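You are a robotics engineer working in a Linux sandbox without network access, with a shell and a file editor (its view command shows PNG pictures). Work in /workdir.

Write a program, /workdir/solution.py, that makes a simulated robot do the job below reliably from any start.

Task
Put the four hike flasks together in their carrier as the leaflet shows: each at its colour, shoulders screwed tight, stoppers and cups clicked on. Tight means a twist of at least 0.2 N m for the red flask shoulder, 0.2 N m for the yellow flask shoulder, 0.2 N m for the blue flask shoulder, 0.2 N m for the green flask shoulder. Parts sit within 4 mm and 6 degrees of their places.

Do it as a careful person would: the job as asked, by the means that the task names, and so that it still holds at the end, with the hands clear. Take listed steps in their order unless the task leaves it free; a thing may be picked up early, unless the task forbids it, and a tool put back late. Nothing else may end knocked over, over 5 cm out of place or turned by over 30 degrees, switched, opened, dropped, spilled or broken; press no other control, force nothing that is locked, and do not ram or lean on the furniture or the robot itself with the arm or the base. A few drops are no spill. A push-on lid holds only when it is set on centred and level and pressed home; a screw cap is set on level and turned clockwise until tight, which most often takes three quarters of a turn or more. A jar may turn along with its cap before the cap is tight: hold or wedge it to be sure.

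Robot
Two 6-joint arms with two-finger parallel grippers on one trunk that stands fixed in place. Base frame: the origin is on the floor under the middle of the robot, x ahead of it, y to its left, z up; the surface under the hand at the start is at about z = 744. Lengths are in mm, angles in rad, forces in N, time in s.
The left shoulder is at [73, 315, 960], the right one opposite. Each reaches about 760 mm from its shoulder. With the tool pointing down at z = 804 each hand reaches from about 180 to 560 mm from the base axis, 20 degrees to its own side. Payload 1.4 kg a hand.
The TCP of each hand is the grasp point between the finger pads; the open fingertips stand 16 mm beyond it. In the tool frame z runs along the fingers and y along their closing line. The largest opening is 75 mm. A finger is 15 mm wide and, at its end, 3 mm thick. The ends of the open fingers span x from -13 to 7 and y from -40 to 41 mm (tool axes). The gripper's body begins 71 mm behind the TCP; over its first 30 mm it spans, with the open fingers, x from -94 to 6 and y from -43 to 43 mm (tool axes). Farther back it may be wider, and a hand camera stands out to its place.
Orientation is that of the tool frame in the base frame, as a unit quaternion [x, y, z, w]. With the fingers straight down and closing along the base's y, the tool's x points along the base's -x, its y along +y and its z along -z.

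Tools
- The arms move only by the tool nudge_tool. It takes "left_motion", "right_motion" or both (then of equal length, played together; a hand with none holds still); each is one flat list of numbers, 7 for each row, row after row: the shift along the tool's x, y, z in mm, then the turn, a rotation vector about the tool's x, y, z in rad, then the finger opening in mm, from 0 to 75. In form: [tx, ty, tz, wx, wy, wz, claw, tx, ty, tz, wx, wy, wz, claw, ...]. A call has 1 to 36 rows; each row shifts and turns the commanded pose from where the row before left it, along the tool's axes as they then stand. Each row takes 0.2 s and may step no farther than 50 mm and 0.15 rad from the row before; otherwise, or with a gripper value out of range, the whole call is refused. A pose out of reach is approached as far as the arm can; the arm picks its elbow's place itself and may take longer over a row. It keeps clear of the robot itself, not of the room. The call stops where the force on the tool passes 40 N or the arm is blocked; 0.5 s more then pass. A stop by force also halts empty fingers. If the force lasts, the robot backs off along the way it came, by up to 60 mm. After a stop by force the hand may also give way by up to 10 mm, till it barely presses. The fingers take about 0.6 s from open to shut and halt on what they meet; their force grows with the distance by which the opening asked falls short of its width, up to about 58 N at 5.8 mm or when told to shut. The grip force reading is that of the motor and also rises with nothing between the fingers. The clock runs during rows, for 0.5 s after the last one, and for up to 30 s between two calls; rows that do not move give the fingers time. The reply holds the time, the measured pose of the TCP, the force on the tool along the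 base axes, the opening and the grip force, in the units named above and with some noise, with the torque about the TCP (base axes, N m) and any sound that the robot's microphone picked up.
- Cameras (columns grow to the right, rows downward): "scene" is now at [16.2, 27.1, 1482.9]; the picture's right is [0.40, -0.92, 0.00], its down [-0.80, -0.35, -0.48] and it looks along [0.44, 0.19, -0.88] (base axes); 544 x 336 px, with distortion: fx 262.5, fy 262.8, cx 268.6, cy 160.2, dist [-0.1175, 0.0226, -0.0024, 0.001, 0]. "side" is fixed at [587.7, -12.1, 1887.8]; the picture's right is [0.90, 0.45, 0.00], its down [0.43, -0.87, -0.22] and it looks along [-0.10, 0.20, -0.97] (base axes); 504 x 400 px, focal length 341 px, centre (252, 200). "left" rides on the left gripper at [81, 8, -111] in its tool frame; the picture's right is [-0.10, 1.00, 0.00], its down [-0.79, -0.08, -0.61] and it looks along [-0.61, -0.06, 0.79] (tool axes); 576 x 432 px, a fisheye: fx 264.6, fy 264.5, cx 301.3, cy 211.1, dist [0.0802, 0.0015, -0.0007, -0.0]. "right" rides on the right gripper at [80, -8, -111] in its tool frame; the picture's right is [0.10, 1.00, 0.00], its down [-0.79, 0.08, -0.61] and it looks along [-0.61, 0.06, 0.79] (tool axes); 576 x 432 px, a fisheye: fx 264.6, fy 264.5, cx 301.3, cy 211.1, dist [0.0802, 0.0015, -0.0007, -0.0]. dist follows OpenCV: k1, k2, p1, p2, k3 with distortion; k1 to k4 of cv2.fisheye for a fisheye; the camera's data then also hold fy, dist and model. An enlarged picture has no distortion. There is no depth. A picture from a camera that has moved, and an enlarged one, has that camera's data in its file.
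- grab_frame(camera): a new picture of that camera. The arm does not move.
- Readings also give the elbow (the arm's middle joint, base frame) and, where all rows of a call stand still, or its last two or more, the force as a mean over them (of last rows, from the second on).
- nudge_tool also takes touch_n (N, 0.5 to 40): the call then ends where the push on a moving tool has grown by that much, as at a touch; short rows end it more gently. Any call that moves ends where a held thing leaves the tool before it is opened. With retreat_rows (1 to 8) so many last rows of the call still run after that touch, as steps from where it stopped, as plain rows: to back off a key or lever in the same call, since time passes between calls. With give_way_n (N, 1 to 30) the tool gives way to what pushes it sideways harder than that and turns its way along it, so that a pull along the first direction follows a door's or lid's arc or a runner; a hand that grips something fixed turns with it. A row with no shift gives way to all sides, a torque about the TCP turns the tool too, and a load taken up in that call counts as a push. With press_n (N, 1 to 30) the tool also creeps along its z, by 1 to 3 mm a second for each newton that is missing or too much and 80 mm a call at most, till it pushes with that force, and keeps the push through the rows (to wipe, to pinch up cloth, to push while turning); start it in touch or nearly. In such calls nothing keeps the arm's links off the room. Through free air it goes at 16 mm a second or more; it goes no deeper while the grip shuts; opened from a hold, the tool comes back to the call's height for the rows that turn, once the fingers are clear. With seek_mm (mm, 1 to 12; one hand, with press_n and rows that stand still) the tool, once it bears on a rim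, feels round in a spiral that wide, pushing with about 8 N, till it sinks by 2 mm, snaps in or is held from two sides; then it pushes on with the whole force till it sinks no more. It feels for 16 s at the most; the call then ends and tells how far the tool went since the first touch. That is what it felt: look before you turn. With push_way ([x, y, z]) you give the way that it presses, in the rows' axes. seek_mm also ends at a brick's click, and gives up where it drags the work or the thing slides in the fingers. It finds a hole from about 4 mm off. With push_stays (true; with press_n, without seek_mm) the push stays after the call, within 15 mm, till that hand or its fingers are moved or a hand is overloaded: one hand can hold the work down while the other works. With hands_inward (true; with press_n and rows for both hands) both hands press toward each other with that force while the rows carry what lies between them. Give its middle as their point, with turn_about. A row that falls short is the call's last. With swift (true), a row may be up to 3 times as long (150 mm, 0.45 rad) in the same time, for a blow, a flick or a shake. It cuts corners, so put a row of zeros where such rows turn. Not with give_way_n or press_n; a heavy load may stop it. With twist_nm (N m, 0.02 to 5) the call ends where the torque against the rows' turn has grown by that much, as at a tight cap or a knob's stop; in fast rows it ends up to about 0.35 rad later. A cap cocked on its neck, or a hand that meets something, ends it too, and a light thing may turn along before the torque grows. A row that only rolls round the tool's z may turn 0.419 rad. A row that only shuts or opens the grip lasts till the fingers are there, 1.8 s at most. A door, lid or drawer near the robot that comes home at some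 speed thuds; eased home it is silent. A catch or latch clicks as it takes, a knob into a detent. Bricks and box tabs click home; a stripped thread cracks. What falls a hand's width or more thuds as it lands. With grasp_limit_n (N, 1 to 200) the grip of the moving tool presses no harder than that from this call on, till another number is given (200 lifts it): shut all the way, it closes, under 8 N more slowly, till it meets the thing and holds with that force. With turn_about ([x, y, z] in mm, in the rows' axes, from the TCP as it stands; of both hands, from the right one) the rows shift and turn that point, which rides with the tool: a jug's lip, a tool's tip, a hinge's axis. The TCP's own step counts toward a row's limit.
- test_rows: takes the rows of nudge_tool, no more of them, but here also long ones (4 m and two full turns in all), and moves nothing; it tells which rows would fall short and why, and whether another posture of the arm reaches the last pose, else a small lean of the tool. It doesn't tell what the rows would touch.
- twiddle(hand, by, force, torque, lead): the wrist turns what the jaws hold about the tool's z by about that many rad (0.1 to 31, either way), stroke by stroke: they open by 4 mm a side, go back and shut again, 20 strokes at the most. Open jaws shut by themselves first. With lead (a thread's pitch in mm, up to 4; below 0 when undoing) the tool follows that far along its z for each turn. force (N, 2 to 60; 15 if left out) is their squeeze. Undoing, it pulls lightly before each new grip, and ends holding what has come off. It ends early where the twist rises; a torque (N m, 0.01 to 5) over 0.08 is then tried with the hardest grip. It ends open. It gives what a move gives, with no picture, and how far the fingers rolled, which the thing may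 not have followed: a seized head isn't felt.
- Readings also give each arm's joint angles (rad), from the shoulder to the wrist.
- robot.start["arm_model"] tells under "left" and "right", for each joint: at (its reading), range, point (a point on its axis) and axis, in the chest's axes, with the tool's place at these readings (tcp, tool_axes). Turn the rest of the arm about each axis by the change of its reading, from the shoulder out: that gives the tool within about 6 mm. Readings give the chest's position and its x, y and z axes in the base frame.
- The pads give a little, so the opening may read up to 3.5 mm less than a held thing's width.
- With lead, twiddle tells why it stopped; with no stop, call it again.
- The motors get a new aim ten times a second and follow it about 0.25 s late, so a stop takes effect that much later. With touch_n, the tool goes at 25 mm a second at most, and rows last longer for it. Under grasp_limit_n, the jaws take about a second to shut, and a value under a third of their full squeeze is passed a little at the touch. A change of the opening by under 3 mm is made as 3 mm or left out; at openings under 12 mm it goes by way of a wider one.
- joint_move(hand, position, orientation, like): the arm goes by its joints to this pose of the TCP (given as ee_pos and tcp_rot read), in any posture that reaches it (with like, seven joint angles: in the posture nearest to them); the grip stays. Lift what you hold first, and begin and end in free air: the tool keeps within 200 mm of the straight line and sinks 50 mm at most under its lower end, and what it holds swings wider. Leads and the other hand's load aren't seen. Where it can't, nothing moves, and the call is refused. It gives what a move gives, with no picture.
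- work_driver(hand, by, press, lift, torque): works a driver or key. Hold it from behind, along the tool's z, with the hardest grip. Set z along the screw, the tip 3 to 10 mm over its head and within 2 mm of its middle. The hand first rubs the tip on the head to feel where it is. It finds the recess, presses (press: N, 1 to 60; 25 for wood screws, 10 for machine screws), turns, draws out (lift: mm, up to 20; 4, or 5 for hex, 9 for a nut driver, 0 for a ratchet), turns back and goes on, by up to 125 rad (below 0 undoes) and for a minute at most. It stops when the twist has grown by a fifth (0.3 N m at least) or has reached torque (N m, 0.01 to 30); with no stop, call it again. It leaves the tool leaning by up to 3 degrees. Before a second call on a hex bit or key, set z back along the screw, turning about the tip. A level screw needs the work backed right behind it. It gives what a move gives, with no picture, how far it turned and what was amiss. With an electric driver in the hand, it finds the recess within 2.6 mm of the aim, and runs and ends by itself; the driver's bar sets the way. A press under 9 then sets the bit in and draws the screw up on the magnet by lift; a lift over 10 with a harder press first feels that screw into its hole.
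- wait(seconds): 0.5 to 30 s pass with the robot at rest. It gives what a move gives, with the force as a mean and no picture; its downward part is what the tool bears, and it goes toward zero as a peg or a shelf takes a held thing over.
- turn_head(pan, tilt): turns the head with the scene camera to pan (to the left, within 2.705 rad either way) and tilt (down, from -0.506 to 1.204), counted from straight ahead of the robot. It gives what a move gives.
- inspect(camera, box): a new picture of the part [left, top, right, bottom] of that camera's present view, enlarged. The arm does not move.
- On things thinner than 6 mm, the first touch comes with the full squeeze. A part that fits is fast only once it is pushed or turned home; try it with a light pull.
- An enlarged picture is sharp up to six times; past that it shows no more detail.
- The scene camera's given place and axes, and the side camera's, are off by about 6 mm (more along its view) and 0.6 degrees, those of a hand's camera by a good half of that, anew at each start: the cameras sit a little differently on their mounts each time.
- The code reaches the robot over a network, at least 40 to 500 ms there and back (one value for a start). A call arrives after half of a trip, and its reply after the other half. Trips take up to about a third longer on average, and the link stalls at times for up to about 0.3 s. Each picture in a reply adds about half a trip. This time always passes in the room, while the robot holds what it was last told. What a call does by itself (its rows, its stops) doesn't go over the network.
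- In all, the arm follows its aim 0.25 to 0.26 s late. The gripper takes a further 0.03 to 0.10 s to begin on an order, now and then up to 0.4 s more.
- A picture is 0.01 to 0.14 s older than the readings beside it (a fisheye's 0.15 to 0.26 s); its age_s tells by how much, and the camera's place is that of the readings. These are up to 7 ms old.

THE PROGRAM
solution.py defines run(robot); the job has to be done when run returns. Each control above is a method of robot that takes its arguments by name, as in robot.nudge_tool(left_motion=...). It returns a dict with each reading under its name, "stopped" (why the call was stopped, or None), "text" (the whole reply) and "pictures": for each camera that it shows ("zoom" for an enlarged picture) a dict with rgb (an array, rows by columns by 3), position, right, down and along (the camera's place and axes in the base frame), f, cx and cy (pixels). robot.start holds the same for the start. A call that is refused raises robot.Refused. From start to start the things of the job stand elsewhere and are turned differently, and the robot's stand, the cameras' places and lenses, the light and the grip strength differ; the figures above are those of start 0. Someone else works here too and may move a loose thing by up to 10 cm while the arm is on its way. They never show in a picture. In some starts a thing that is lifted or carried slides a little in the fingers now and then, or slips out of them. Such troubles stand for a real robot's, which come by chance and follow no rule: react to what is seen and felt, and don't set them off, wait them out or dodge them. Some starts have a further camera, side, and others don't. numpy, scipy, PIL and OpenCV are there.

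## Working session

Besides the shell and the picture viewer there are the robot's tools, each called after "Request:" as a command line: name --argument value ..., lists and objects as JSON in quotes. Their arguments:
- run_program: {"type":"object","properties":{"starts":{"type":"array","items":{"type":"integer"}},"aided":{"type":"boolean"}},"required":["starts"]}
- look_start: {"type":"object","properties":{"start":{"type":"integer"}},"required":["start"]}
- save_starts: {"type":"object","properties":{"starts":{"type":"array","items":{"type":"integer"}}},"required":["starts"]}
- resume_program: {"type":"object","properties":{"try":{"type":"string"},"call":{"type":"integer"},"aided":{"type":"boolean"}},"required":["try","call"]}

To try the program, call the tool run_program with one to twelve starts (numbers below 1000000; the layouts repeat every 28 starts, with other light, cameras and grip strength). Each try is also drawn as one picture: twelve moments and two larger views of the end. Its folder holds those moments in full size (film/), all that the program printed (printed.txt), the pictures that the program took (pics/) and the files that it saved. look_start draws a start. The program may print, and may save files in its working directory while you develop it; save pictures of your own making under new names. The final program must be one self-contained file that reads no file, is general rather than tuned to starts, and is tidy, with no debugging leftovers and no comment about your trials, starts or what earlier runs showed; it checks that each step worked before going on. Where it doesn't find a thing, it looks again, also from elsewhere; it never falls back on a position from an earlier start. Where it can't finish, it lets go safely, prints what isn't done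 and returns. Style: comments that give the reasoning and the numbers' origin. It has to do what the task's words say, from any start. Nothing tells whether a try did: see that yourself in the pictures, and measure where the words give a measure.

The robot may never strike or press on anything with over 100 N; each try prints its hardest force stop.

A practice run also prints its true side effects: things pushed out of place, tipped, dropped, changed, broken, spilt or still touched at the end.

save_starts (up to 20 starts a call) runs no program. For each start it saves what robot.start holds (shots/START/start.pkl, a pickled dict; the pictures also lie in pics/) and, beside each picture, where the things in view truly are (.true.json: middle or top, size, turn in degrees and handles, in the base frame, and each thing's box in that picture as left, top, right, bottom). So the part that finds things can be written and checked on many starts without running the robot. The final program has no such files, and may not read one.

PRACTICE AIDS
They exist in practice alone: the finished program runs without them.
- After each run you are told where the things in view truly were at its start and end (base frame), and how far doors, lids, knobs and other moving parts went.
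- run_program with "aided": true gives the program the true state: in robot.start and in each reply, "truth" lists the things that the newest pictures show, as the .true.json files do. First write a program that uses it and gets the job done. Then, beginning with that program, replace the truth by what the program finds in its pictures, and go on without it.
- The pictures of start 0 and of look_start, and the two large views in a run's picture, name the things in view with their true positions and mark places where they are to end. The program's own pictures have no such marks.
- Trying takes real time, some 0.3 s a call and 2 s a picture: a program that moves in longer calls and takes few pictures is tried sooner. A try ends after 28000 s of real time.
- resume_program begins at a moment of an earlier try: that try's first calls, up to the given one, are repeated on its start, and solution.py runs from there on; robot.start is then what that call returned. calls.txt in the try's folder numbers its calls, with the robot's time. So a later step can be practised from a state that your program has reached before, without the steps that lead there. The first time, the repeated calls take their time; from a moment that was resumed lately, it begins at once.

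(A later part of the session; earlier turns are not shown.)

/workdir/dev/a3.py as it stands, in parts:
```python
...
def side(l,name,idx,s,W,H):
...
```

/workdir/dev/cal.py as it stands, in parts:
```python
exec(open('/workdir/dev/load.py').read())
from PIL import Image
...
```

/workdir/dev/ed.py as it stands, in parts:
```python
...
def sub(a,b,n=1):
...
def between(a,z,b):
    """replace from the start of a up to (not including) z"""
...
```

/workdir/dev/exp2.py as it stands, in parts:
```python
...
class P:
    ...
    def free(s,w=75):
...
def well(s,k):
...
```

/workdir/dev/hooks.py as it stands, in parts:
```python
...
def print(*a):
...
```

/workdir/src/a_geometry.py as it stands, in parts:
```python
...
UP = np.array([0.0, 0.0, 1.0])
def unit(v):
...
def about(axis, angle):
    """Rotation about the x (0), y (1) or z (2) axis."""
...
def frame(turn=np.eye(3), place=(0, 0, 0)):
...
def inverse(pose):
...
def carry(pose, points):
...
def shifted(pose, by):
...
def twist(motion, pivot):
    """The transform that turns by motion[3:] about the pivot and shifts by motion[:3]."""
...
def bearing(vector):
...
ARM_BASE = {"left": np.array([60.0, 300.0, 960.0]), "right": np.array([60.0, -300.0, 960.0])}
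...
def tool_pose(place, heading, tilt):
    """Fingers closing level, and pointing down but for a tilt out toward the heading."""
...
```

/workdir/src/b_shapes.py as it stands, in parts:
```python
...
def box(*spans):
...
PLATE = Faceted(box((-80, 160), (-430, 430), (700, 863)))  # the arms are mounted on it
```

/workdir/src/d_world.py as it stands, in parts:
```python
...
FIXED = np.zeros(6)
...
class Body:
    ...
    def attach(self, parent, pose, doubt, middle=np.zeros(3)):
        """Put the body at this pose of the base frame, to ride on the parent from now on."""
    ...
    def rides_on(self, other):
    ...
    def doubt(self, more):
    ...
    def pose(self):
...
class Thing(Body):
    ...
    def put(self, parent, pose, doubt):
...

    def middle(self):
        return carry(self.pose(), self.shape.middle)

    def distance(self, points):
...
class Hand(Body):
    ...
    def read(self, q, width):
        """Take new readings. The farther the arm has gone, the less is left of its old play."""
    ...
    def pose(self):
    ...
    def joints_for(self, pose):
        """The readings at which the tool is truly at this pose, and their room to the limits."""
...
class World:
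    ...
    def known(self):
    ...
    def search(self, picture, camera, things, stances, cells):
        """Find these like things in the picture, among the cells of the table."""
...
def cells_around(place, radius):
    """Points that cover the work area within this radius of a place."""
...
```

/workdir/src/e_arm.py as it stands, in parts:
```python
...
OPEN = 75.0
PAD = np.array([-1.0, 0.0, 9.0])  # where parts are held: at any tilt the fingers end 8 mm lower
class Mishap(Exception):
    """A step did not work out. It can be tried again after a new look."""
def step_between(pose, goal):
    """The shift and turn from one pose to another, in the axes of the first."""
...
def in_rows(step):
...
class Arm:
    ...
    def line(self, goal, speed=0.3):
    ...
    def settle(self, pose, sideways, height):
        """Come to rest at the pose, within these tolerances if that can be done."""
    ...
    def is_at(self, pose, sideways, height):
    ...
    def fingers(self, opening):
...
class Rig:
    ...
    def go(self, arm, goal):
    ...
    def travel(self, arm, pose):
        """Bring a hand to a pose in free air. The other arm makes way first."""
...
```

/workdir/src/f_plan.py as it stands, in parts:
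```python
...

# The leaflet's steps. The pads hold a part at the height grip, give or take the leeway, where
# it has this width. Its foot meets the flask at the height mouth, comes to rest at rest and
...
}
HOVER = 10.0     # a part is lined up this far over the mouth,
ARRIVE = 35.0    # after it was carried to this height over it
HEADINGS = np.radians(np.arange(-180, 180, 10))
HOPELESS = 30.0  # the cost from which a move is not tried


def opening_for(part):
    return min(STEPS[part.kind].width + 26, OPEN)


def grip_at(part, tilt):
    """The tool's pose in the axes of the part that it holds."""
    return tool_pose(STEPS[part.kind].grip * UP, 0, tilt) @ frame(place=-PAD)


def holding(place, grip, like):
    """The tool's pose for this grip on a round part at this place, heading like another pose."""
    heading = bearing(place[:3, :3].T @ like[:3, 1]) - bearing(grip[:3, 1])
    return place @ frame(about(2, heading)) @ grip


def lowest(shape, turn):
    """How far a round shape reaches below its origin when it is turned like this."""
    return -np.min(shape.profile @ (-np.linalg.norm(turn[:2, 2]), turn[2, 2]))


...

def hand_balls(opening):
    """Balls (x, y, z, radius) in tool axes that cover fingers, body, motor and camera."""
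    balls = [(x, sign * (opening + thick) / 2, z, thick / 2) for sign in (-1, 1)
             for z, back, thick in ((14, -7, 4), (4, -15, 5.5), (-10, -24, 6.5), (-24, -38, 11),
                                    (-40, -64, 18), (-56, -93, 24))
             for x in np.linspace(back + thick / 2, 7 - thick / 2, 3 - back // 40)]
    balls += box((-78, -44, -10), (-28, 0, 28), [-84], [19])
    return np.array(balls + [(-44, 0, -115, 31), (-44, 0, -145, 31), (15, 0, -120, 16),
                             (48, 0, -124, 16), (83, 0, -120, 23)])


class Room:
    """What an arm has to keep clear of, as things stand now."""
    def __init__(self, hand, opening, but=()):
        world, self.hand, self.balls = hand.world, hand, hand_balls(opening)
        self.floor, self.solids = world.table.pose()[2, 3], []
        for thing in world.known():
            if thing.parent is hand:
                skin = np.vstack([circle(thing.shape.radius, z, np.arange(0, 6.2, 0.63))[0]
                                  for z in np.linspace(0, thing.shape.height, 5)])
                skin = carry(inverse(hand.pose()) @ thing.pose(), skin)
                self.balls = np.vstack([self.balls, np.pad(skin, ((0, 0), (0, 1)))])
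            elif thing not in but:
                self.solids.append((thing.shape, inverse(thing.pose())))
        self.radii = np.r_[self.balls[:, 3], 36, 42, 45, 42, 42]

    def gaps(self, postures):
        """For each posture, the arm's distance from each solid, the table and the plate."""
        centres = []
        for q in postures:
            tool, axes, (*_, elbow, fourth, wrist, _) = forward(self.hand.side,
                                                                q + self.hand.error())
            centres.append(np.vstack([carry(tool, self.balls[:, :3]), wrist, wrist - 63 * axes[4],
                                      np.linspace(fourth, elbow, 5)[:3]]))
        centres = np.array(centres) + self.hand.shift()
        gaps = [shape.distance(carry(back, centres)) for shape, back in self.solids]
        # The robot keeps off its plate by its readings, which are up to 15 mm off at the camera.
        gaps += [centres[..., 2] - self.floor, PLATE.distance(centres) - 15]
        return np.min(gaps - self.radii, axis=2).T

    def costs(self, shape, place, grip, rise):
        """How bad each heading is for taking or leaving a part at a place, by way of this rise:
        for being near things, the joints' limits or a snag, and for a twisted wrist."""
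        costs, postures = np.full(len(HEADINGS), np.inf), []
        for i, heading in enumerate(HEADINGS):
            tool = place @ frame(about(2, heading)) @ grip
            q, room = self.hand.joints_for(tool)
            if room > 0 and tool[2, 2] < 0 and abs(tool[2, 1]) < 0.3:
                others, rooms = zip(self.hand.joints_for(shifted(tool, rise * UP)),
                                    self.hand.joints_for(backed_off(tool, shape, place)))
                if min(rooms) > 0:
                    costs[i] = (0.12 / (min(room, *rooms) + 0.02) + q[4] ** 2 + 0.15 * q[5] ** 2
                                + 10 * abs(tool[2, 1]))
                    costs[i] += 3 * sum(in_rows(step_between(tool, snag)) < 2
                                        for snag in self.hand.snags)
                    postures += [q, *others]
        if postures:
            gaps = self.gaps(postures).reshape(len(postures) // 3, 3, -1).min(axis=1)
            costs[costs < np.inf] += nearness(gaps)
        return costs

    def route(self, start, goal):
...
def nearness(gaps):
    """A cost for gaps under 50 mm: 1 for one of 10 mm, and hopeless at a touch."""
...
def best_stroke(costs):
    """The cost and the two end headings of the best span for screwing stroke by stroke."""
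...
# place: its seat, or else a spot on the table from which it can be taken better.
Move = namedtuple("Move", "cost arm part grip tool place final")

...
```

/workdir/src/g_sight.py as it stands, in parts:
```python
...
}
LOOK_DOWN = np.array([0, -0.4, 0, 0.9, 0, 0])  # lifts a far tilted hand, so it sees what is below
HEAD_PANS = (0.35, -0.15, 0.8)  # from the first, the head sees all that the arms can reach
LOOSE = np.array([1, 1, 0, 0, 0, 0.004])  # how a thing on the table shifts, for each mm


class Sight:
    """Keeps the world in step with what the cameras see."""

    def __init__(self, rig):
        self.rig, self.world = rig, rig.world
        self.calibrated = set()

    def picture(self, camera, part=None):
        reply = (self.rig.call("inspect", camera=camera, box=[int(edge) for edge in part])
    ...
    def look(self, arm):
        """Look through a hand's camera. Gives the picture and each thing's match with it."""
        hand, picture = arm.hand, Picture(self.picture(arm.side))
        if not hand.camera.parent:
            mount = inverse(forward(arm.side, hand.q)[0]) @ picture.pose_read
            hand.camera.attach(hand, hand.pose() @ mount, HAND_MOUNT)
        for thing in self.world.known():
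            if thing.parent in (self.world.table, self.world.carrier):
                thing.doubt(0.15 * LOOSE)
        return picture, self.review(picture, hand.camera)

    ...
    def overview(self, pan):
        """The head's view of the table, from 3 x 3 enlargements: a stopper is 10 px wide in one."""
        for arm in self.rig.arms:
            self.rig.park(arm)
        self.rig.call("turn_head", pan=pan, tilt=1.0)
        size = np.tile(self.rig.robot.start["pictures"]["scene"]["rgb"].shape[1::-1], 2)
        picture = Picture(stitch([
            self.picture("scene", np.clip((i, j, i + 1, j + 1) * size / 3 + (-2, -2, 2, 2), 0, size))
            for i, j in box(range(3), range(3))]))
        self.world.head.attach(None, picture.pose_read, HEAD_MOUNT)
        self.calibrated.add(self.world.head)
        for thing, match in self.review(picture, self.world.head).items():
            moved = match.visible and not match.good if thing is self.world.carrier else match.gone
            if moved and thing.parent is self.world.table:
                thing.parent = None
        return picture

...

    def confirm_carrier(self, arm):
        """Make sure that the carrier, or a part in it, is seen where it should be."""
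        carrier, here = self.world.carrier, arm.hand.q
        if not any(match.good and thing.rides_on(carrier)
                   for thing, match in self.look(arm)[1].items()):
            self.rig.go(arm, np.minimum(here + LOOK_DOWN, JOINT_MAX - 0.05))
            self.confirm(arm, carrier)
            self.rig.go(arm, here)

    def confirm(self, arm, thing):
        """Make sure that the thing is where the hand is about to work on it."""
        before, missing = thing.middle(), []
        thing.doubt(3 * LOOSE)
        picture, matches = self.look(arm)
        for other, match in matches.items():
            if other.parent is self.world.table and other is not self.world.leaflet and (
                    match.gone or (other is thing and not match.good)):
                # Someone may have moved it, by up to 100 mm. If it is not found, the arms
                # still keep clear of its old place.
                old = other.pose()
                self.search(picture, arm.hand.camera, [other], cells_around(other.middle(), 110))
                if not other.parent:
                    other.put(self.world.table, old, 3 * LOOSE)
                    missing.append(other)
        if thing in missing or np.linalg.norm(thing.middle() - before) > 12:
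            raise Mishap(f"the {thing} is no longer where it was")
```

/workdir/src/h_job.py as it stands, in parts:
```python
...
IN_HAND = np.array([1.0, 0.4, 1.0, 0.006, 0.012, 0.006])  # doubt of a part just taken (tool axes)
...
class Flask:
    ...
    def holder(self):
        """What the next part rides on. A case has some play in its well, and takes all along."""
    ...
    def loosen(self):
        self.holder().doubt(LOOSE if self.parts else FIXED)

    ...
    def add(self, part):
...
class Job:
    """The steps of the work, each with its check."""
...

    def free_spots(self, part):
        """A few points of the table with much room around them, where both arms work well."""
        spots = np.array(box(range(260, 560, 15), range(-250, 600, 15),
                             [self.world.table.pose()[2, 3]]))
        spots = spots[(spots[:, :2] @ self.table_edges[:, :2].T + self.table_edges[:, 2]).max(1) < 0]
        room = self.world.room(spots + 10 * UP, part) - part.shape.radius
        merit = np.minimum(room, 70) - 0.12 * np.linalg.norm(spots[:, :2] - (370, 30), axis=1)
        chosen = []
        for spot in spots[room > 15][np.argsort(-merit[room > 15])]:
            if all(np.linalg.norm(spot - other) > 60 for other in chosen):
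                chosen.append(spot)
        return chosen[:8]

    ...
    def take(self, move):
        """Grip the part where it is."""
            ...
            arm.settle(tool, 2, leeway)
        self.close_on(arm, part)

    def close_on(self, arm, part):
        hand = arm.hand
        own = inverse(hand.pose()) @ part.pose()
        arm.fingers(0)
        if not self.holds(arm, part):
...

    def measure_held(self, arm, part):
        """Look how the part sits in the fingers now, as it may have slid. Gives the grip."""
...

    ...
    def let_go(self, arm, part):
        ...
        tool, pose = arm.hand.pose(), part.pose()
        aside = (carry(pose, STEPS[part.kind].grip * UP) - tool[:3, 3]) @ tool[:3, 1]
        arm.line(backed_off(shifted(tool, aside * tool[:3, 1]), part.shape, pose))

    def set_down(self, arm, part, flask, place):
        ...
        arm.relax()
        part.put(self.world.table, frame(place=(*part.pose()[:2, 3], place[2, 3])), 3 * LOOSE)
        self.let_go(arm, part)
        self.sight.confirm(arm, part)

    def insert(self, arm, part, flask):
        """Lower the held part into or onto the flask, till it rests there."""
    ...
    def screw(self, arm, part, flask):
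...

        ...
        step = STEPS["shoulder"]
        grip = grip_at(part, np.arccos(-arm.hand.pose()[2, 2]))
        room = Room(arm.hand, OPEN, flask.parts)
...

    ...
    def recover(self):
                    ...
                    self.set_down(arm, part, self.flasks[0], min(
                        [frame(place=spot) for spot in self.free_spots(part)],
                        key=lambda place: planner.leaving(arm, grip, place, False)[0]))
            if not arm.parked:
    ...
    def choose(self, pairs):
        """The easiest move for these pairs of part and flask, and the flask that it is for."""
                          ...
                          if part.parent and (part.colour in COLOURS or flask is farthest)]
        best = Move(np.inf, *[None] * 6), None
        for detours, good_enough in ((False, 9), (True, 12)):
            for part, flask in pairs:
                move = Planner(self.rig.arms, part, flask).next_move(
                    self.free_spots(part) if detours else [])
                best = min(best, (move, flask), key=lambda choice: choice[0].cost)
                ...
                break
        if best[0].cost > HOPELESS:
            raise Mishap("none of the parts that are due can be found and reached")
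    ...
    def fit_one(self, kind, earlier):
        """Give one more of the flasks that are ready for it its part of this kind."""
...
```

View /tmp/m.jpg

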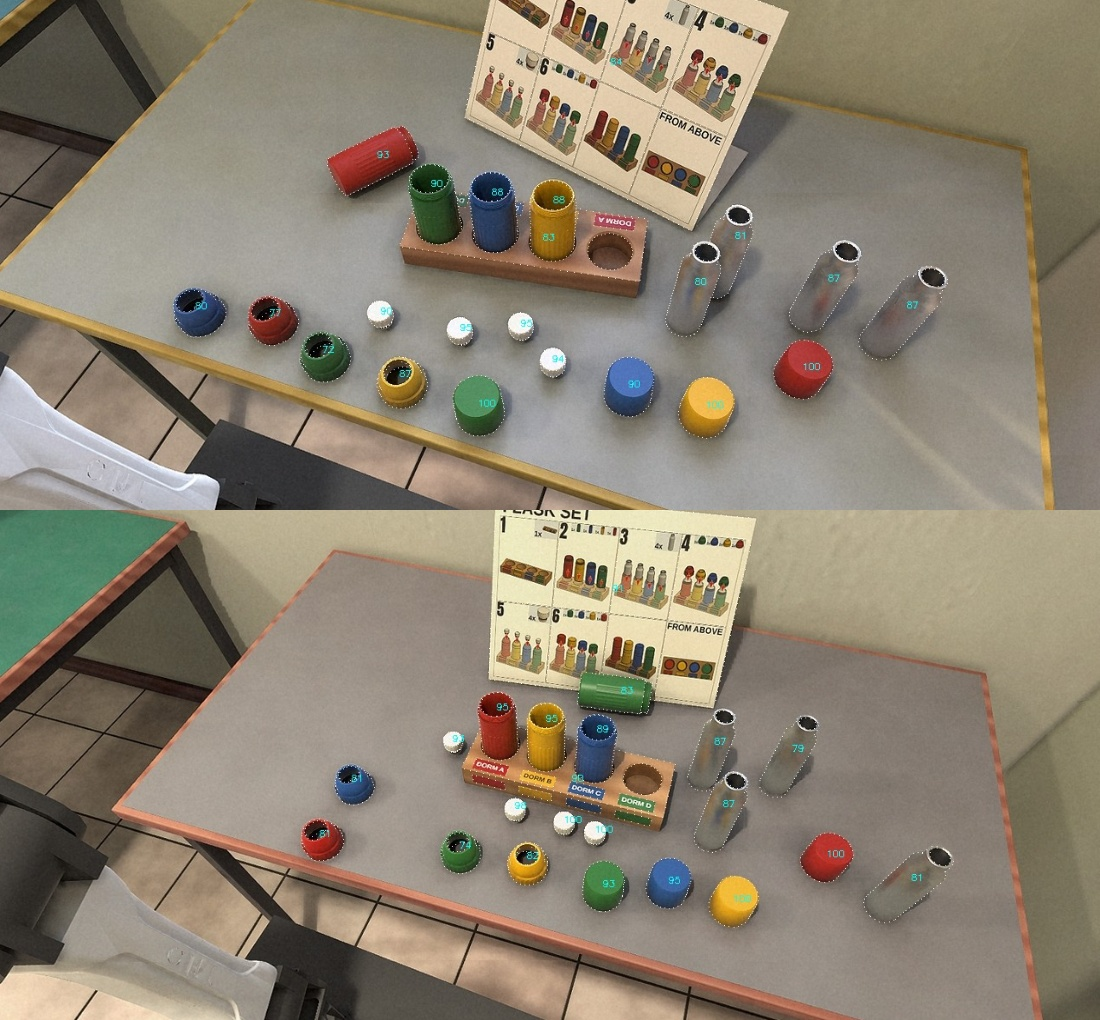

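```bash
cd /workdir; cp -r src /tmp/src_032; cat > /tmp/e.py <<'E'
import sys; sys.path.insert(0,'/workdir/dev')
from ed import *
between("# The leaflet's steps. The pads","HOVER = 10.0",'''# The leaflet's steps. The pads hold a part at the height grip, give or take the leeway; a fallen
# one may also be taken at the spare heights. Its foot meets the flask at the height mouth, comes
# to rest at rest and ends at seat, all counted from the floor of the well. At about this tilt
# the hand sees both the part and its seat.
Step = namedtuple("Step", "grip leeway spare mouth rest seat tilt")
STEPS = {
    "case": Step(98, 6, (25, 62), 33, 0, 0, 0.5),
    "liner": Step(137, 3, (25, 65, 105), 125.5, 5, 5, 0.5),
    "shoulder": Step(14.5, 2, (7,), 151, 119, 113, 0.3),
    "stopper": Step(27.5, 2, (20,), 154, 139, 137, 0.4),
    "cup": Step(30, 5, (14,), 169, 132, 130, 0.4),
}
''')
between("def opening_for(part):","def holding(",'''def opening_for(part):
    return min(2 * part.shape.radius + 24, OPEN)


def grip_at(height, tilt):
    """The tool's pose in the axes of the part that it holds."""
    return tool_pose(height * UP, 0, tilt) @ frame(place=-PAD)


def pinched(tool, place):
    """The point of a part's axis that is between the pads, in the part's axes."""
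    return carry(inverse(place) @ tool, PAD) * UP


''')
between("def lowest(shape, turn):","def hand_balls(",'''def extent(shape, way):
    """How far a round shape reaches from its origin in this direction of its own axes."""
    return np.max(shape.profile @ (np.linalg.norm(way[:2]), way[2]))


def stance(shape, heading, lean):
    """A round shape's pose on the table, with its middle over the origin."""
    turn = about(2, heading) @ about(1, lean)
    return frame(turn, [*(-turn @ shape.middle)[:2], extent(shape, -turn[2])])


def stands(place):
    return place[2, 2] > 0.97


def backed_off(tool, shape, place):
    """The tool drawn off the part, as nearly upward as its pads can slide, and a little back."""
    way = unit(UP - tool[2, 1] * tool[:3, 1])
    clear = (place[:3, 3] - carry(tool, PAD)) @ way + extent(shape, way @ place[:3, :3]) + 30
    return shifted(tool, (clear + 25 * tool[:3, 2] @ way) * way - 25 * tool[:3, 2])


''')
sub('''        world, self.hand, self.balls = hand.world, hand, hand_balls(opening)
''','''        world, self.hand, self.balls = hand.world, hand, hand_balls(opening)
        self.tips = np.array(box((-7, 7), (-opening / 2 - 3, opening / 2 + 3), [16]))
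''')
sub('''        # The robot keeps off its plate by its readings, which are up to 15 mm off at the camera.
        gaps += [centres[..., 2] - self.floor, PLATE.distance(centres) - 15]
''','''        # Fingertips may come close to the table, as the soft arm makes a touch harmless.
        gaps.append(centres[..., 2] - self.floor + 6 * (self.radii < 4))
        # The robot keeps off its plate by its readings, which are up to 15 mm off at the camera.
        gaps.append(PLATE.distance(centres) - 15)
''')
between("    def costs(self, shape, place, grip, rise):","        if postures:",'''    def lift(self, tool):
        """How far a hand that leans has to be raised for its lower finger to clear the table."""
        return max(self.floor + 1 - carry(tool, self.tips)[:, 2].min(), 0)

    def costs(self, shape, place, grip, rise):
        """How bad each heading is for taking or leaving a part at a place, by way of this rise:
        for being near things, the joints' limits or a snag, and for a twisted or leaning hand."""
        costs, postures = np.full(len(HEADINGS), np.inf), []
        for i, tool in enumerate(place @ SPINS @ grip):
            if tool[2, 2] > 0 or abs(tool[2, 1]) > 0.8 or self.lift(tool) > 7:
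                continue
            tool = shifted(tool, self.lift(tool) * UP)
            q, room = self.hand.joints_for(tool)
            if room > 0:
                others, rooms = zip(self.hand.joints_for(shifted(tool, rise * UP)),
                                    self.hand.joints_for(backed_off(tool, shape, place)))
                if min(rooms) > 0:
                    costs[i] = (0.12 / (min(room, *rooms) + 0.02) + q[4] ** 2 + 0.15 * q[5] ** 2
                                + 12 * tool[2, 1] ** 2)
                    costs[i] += 3 * sum(in_rows(step_between(tool, snag)) < 2
                                        for snag in self.hand.snags)
                    postures += [q, *others]
''')
sub('''            costs[costs < np.inf] += nearness(gaps)
        return costs
''','''            costs[costs < np.inf] += nearness(gaps)
        return np.where(costs < HOPELESS, costs, np.inf)
''')
sub('''HOPELESS = 30.0''','''SPINS = np.array([frame(about(2, heading)) for heading in HEADINGS])
HOPELESS = 30.0''')
between('''Move = namedtuple("Move"''',None,'''Move = namedtuple("Move", "cost arm part grip tool place final", defaults=[None] * 6)


class Planner:
    """Chooses arm, grip and way for a part. The same tilt of the hand has to do at both ends of
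    a move, but as all parts are round, the headings are free."""

    def __init__(self, arms, part, flask):
        self.arms, self.part, self.flask, self.step = arms, part, flask, STEPS[part.kind]
        self.goals = [(flask.place(self.step.seat), 0)]  # places, with the cost from there on
        self.known_costs = {}

    def leaving(self, arm, grip, place, final):
        """The cost of leaving the part at the place, and the tool's pose for it."""
        room = Room(arm.hand, opening_for(self.part), [self.part, *self.flask.parts * final])
        costs = room.costs(self.part.shape, place, grip,
                           ARRIVE + final * (self.step.mouth - self.step.seat))
        cost, heading = costs.min(), HEADINGS[costs.argmin()]
        if final and self.part.kind == "shoulder":
            cost, *ends = best_stroke(costs)
            heading = np.mean(ends)
        cost += final * 15 * (np.arctan2(grip[0, 2], -grip[2, 2]) - self.step.tilt) ** 2
        return cost, place @ frame(about(2, heading)) @ grip

    def takings(self, place):
        """The ways to take the part from this place, best first, as moves without a goal."""
        step, shape, moves = self.step, self.part.shape, []
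        grips = (box([step.grip], np.arange(0.1, 1.45, 0.1)) if stands(place)
                 else box([step.grip, *step.spare], np.arange(-3.1, 3.15, 0.15)))
        for arm in self.arms:
            room = Room(arm.hand, opening_for(self.part), [self.part])
            for height, tilt in grips:
                grip = grip_at(height, tilt)
                if min(shape.distance(carry(grip, room.balls[:, :3])) - room.balls[:, 3]) > 4:
                    costs = room.costs(shape, place, grip, ARRIVE)
                    tool = place @ SPINS[costs.argmin()] @ grip
                    cost = costs.min() + 3 * (np.arccos(-tool[2, 2]) - step.tilt) ** 2
                    moves.append(Move(cost, arm, self.part, grip, tool, final=height == step.grip))
        return sorted([move for move in moves if move.cost < np.inf], key=lambda move: move.cost)

    def best_move(self, takings):
        """The best of these takings, each with the best of the goals."""
        best = Move(np.inf)
        for (i, (place, onward)), move in box(enumerate(self.goals), takings):
            if move.cost + onward < best.cost and (move.final or i):
                key = i, move.arm, move.grip.tobytes()
                if key not in self.known_costs:
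                    self.known_costs[key] = self.leaving(move.arm, move.grip, place, i == 0)[0]
                cost = move.cost + self.known_costs[key] + onward
                if cost < best.cost:
                    best = move._replace(cost=cost, place=place, final=i == 0)
        return best

    def next_move(self, standing=(), lying=()):
        """The best first move. If the seat is hard to get to at once, the part may first stand at
        one of these places, and before that lie at one. Each stop costs 3 in itself."""
        takings = self.takings(self.part.pose())
        best = self.best_move(takings)
        for places, least in ((standing, 6), (lying, 14)):
            if takings and best.cost > takings[0].cost + least:
                self.goals += [(place, self.best_move(self.takings(place)).cost + 3)
                               for place in places]
                best = self.best_move(takings)
        return best


''')
# sight
sub('''LOOK_DOWN = np.array([0, -0.4, 0, 0.9, 0, 0])  # lifts a far tilted hand, so it sees what is below
''','')
between('    def confirm_carrier(self, arm):',None,'''    def confirm_carrier(self, arm):
        """Make sure that the carrier is where it should be. A hand that is tilted far out does
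        not see what is below it; then it draws back to look, high over all things."""
        carrier, here, base = self.world.carrier, arm.hand.q, ARM_BASE[arm.side]
        if not shows(self.look(arm)[1], carrier):
            heading = bearing(carrier.middle() - base)
            self.rig.travel(arm, tool_pose(base + about(2, heading) @ (320, 0, 100), heading, 0.4))
            self.confirm(arm, carrier)
            self.rig.go(arm, here)

    def confirm(self, arm, thing):
        """Make sure that the thing is where the hand is about to work on it."""
        world, before = self.world, thing.middle()
        thing.loosen(3)
        picture, matches = self.look(arm)
        there = shows(matches, thing)
        for other, match in matches.items():
            if other.parent is world.table and other is not world.leaflet and (
                    match.gone or (other is thing and not there)):
                # Someone may have moved it, by up to 100 mm. If it is not found, the arms
                # still keep clear of its old place.
                old = other.pose()
                self.search(picture, arm.hand.camera, [other], cells_around(other.middle(), 110),
                            not stands(old))
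                if not other.parent:
                    other.put(world.table, old, FIXED)
                    self.doubted.add(other)
                elif other is thing:
                    there = True
        if not there or np.linalg.norm(thing.middle() - before) > 12:
            raise Mishap(f"the {thing} is no longer where it was")


''')
between('LOOSE = np.array','class Sight:','''

def shows(matches, thing):
    """Whether the thing, or one that rides on it, is seen in its place."""
    return any(match.good and other.rides_on(thing) for other, match in matches.items())


''')
sub('''        self.calibrated = set()
''','''        self.calibrated = set()  # the cameras whose pose has been found
        self.doubted = set()     # the things that a hand did not find in their place
''')
sub('thing.doubt(0.15 * LOOSE)','thing.loosen(0.15)')
sub('''        self.calibrated.add(self.world.head)
''','''        self.calibrated.add(self.world.head)
        while self.doubted:
            self.doubted.pop().parent = None
''')
sub('''    def middle(self):
        return carry(self.pose(), self.shape.middle)
''','''    def loosen(self, shift):
        """The thing may have slid and turned on its support by about this much."""
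        self.doubt(np.array([1, 1, 0, 0, 0, 1 / self.shape.reach]) * shift)

    def middle(self):
        return carry(self.pose(), self.shape.middle)
''')
# job
sub('self.holder().doubt(LOOSE if self.parts else FIXED)','self.holder().loosen(1 if self.parts else 0)')
between('    def free_spots(self, part):','        self.close_on(arm, part)\n\n    def close_on','''    def free_places(self, part, leans, count):
        """Poses for the part at so many points of the table: with much room around them, away
        from the table's edges, and where both arms work well."""
        shape = part.shape
        spots = np.array(box(range(260, 560, 15), range(-250, 660, 15),
                             [self.world.table.pose()[2, 3]]))
        inside = -(spots[:, :2] @ self.table_edges[:, :2].T + self.table_edges[:, 2]).max(axis=1)
        room = np.minimum(self.world.room(spots + 10 * UP, part) - shape.radius, inside + 15)
        merit = np.minimum(room, 70) - 0.12 * np.linalg.norm(spots[:, :2] - (370, 30), axis=1)
        chosen, places = [], []
        for spot in spots[room > 15][np.argsort(-merit[room > 15])]:
            if len(chosen) < count and all(np.linalg.norm(spot - other) > 70 for other in chosen):
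                poses = [shifted(stance(shape, *lean), spot) for lean in leans]
                poses = [pose for pose in poses if shape.radius + 12 < self.world.room(
                    carry(pose, np.outer(np.linspace(10, shape.height - 10, 5), UP)), part).min()]
                chosen += [spot] * bool(poses)
                places += poses
        return places

    def stops(self, part):
        """The places where the part may stand, and those where it may lie, on its way."""
        lying = [] if stands(part.pose()) else box(HEADINGS[::6], [np.pi / 2])
        return self.free_places(part, [(0, 0)], 8), self.free_places(part, lying, 6)

    def holds(self, arm, part):
        """All parts are at least half as wide as their widest place wherever they are held."""
        return arm.opening == 0 and part.shape.radius < arm.hand.width < 2 * part.shape.radius + 4

    def take(self, move):
        """Grip the part where it is."""
        arm, part, leeway = move.arm, move.part, STEPS[move.part.kind].leeway
        arm.opening = opening_for(part)

        def sighted():
            self.sight.confirm(arm, part)
            tool = holding(part.pose(), move.grip, move.tool)
            return shifted(tool, Room(arm.hand, arm.opening).lift(tool) * UP)

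        leeway = leeway if stands(part.pose()) else 2
        self.rig.travel(arm, backed_off(move.tool, part.shape, part.pose()))
        tool = sighted()
        arm.settle(backed_off(tool, part.shape, part.pose()), 3, 3 * leeway + 3)
        arm.line(shifted(tool, 3 * UP))
        arm.settle(tool, 2, leeway)
        tool = sighted()
        if not arm.is_at(tool, 2.5, leeway + 0.5):
            arm.settle(tool, 2, leeway)
''')
between('''        own = inverse(hand.pose()) @ part.pose()
        arm.fingers(0)''','    def measure_held','''        own, point = inverse(hand.pose()) @ part.pose(), pinched(hand.pose(), part.pose())
        arm.fingers(0)
        if not self.holds(arm, part):
            raise Mishap(f"the fingers closed to {hand.width} mm on the {part}")
        # The pads centre the part between them, and turn it parallel to them.
        turn = np.cross(own[:3, 2], unit(own[:3, 2] * (1, 0, 1)))
        own = twist(np.r_[0, -carry(own, point)[1], 0, turn], carry(own, point)) @ own
        part.attach(hand, hand.pose() @ own, IN_HAND, point)

''')
sub('aside = (carry(pose, STEPS[part.kind].grip * UP) - tool[:3, 3]) @ tool[:3, 1]','aside = (carry(pose, pinched(tool, pose)) - tool[:3, 3]) @ tool[:3, 1]')
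sub('''        part.put(self.world.table, frame(place=(*part.pose()[:2, 3], place[2, 3])), 3 * LOOSE)
''','''        aside = (part.middle() - carry(place, part.shape.middle)) * (1, 1, 0)
        part.put(self.world.table, shifted(place, aside), FIXED)
        part.loosen(3)
''')
sub('grip = grip_at(part, np.arccos(-arm.hand.pose()[2, 2]))','grip = grip_at(step.grip, np.arctan2(-arm.hand.pose()[2, 0], -arm.hand.pose()[2, 2]))')
sub('''                        [frame(place=spot) for spot in self.free_spots(part)],
''','''                        itertools.chain(*self.stops(part)),
''')
sub('''        best = Move(np.inf, *[None] * 6), None
''','''        best = Move(np.inf), None
''')
sub('''                    self.free_spots(part) if detours else [])''','''                    *self.stops(part) if detours else ())''')
sub('if best[0].cost > HOPELESS:','if best[0].cost == np.inf:')
E
python /tmp/e.py; grep -n "LOOSE\|lowest\|free_spots\|\.width\b" src/*.py | cut -c1-120; cat dev/p1.py | head -40; cat dev/par.sh
```

```text
src/b_shapes.py:21:        self.reach, self.width = np.hypot(self.radius, self.height / 2), self.radius
src/b_shapes.py:92:        self.reach = self.width = np.linalg.norm(self.corners - self.middle, axis=1).max()
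src/c_vision.py:168:            back = np.diag([1 + 0.6 / shape.width] * 2 + [1, 1]) @ inverse(pose)
src/d_world.py:80:        self.q, self.width = np.zeros(6), 75.0
src/d_world.py:99:        self.q, self.width = q, width
src/d_world.py:127:        fingers = [(shape, pose @ frame(place=(0, sign * self.width / 2, 0)))
src/d_world.py:235:        plain = self.outline.share > 0.7 and self.outline.scale * thing.shape.width > 9
src/d_world.py:252:        depth = np.r_[outline.pivot - outline.eye, 0, 0, 0] * error / thing.shape.width
src/e_arm.py:140:        self.opening = min(self.hand.width + 20, OPEN) if self.opening == 0 else self.opening
src/e_arm.py:180:        path = Room(arm.hand, max(arm.opening, arm.hand.width)).route(arm.hand.q, goal)
src/h_job.py:103:        return arm.opening == 0 and part.shape.radius < arm.hand.width < 2 * part.shape.radius + 4
src/h_job.py:131:            raise Mishap(f"the fingers closed to {hand.width} mm on the {part}")
# offline planning over the perceived layouts
exec(open('dev/load.py').read())
class R:
    Refused=KeyError
for s in map(int,sys.argv[1:]):
    R.start=pickle.load(open(f'shots/{s}/start.pkl','rb')); job=Job(R); w=job.world; z,P=pickle.load(open(f'dev/l{s}.pkl','rb'))
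    w.table.attach(None,frame(place=z*UP),FIXED)
    for t,p in zip([w.carrier,w.leaflet]+w.parts,P): t.put(w.table,p,FIXED)
    job.table_edges=ConvexHull([t.pose()[:2,3] for t in w.known()]).equations; out=[]; t0=time.time()
    def carry_out(m,flask):
        out.append('%s%s%.1f:%.0f'%('' if m.final else '*',m.arm.side[0],np.arccos(-m.tool[2,2]),m.cost))
        m.part.put(w.table,m.place,FIXED)
        if m.final: flask.parts.append(m.part)
        assert len(out)<60,out
    job.carry_out=carry_out; job.recover=lambda *a:None
    for k in STEPS:
        out.append('|')
        for _ in range(4): job.fit_one(k,0)
    print(s,'%.0fs'%(time.time()-t0),*out)
#!/bin/bash
# run a script on the 12 data starts in two processes
python $1 1 2 4 5 6 7 > /tmp/a.txt 2>&1 &
python $1 8 9 10 11 12 13 > /tmp/b.txt 2>&1
wait; cat /tmp/a.txt /tmp/b.txt
```

```bash
cd /workdir; cat > dev/p2.py <<'E'
# offline: drop parts at random on their way, and plan the rescue
exec(open('dev/load.py').read())
class R:
    Refused=KeyError
KINDS=os.environ.get('KINDS','case').split(',')
for s in map(int,sys.argv[1:]):
    R.start=pickle.load(open(f'shots/{s}/start.pkl','rb')); job=Job(R); w=job.world; z,P=pickle.load(open(f'dev/l{s}.pkl','rb'))
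    w.table.attach(None,frame(place=z*UP),FIXED); rnd=np.random.default_rng(s)
    for t,p in zip([w.carrier,w.leaflet]+w.parts,P): t.put(w.table,p,FIXED)
    job.table_edges=ConvexHull([t.pose()[:2,3] for t in w.known()]).equations; out=[]; t0=time.time()
    def trial(m,flask):
        p=m.part; old=p.pose()
        while True:
            xy=old[:2,3]+rnd.uniform(0,1)*(m.place[:2,3]-old[:2,3])+rnd.normal(size=2)*80; hd=rnd.uniform(-np.pi,np.pi); lean=np.pi/2 if p.kind in('case','liner') or rnd.random()<.6 else np.pi
            pose=shifted(stance(p.shape,hd,lean),[*xy,z])
            if w.room(carry(pose,np.outer(np.linspace(10,p.shape.height-10,5),UP)),p).min()>p.shape.radius and (job.table_edges@[*xy,1]).max()<30: break
        p.put(w.table,pose,FIXED); b=min(ARM_BASE.values(),key=lambda b:np.linalg.norm(b[:2]-xy)); o=[]; t1=time.time()
        try:
            for _ in range(6):
                mv,_f=job.choose([(p,flask)]); o.append('%s%s%.0f'%('' if mv.final else '*' if stands(mv.place) else '_',mv.arm.side[0],mv.cost)); p.put(w.table,mv.place,FIXED)
                if mv.final: break
            else: o.append('LOOP')
        except Mishap: o.append('FAIL')
        out.append('%s%s(%.0f,%.0f d%.0f a%.0f room%.0f) %s %.0fs'%(p.kind[:2],'^'*(lean>2),*xy,np.linalg.norm(b[:2]-xy),(np.degrees(hd-bearing(xy-b[:2]))+180)%360-180,w.room(carry(pose,np.outer(np.linspace(10,p.shape.height-10,5),UP)),p).min()-p.shape.radius,''.join(o),time.time()-t1) if 'FAIL' in o or 'LOOP' in o else ''.join(o)+'/%.0fs'%(time.time()-t1))
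    def carry_out(m,flask):
        if m.final and m.part.kind in KINDS: trial(m,flask)
        m.part.put(w.table,m.place,FIXED)
        if m.final: flask.parts.append(m.part)
    job.carry_out=carry_out; job.recover=lambda *a:None
    for k in list(STEPS)[:max(map(list(STEPS).index,KINDS))+1]:
        for _ in range(4): job.fit_one(k,0)
    print(s,' | '.join(out),flush=True)
E
time timeout 560 dev/par.sh dev/p2.py
```

```text
1 _l11*l6l1/9s | *l13l1/2s | _l13*l7l2/15s | *l31l2/3s
2 _l14*r6l1/22s | _l12r8/20s | _l12*r6l1/25s | *l7l2/4s
4 *l6l1/5s | _l11l5/13s | _l10l5/13s | _l11*l6l1/17s
5 *l6l1/4s | *l6l1/4s | *l11l1/5s | l8/1s
6 l13/1s | _l11l8/13s | *l11l2/5s | *l13l2/4s
7 *l7l1/5s | *l6l0/5s | *r9l1/6s | *l7l1/4s
8 _l16*l6l1/13s | _l16l5/16s | *l7l1/5s | *l9l1/4s
9 *l7l1/4s | *l13l1/4s | ca(671,415 d622 a-139 room2) FAIL 1s | *l9l2/4s
10 *l9l1/5s | l8/1s | *l12l2/4s | *l9l2/4s
11 *l7l1/4s | *l6l1/4s | _l28*l7l2/20s | *l14l2/4s
12 *l7l1/4s | _l11*l6l1/18s | _l21l7/13s | _r20*r11r2/17s
13 *l8l1/4s | *l6l1/4s | *l7l1/4s | _l11l8/15s
real	3m36.654s
user	6m46.464s
sys	0m0.874s
```

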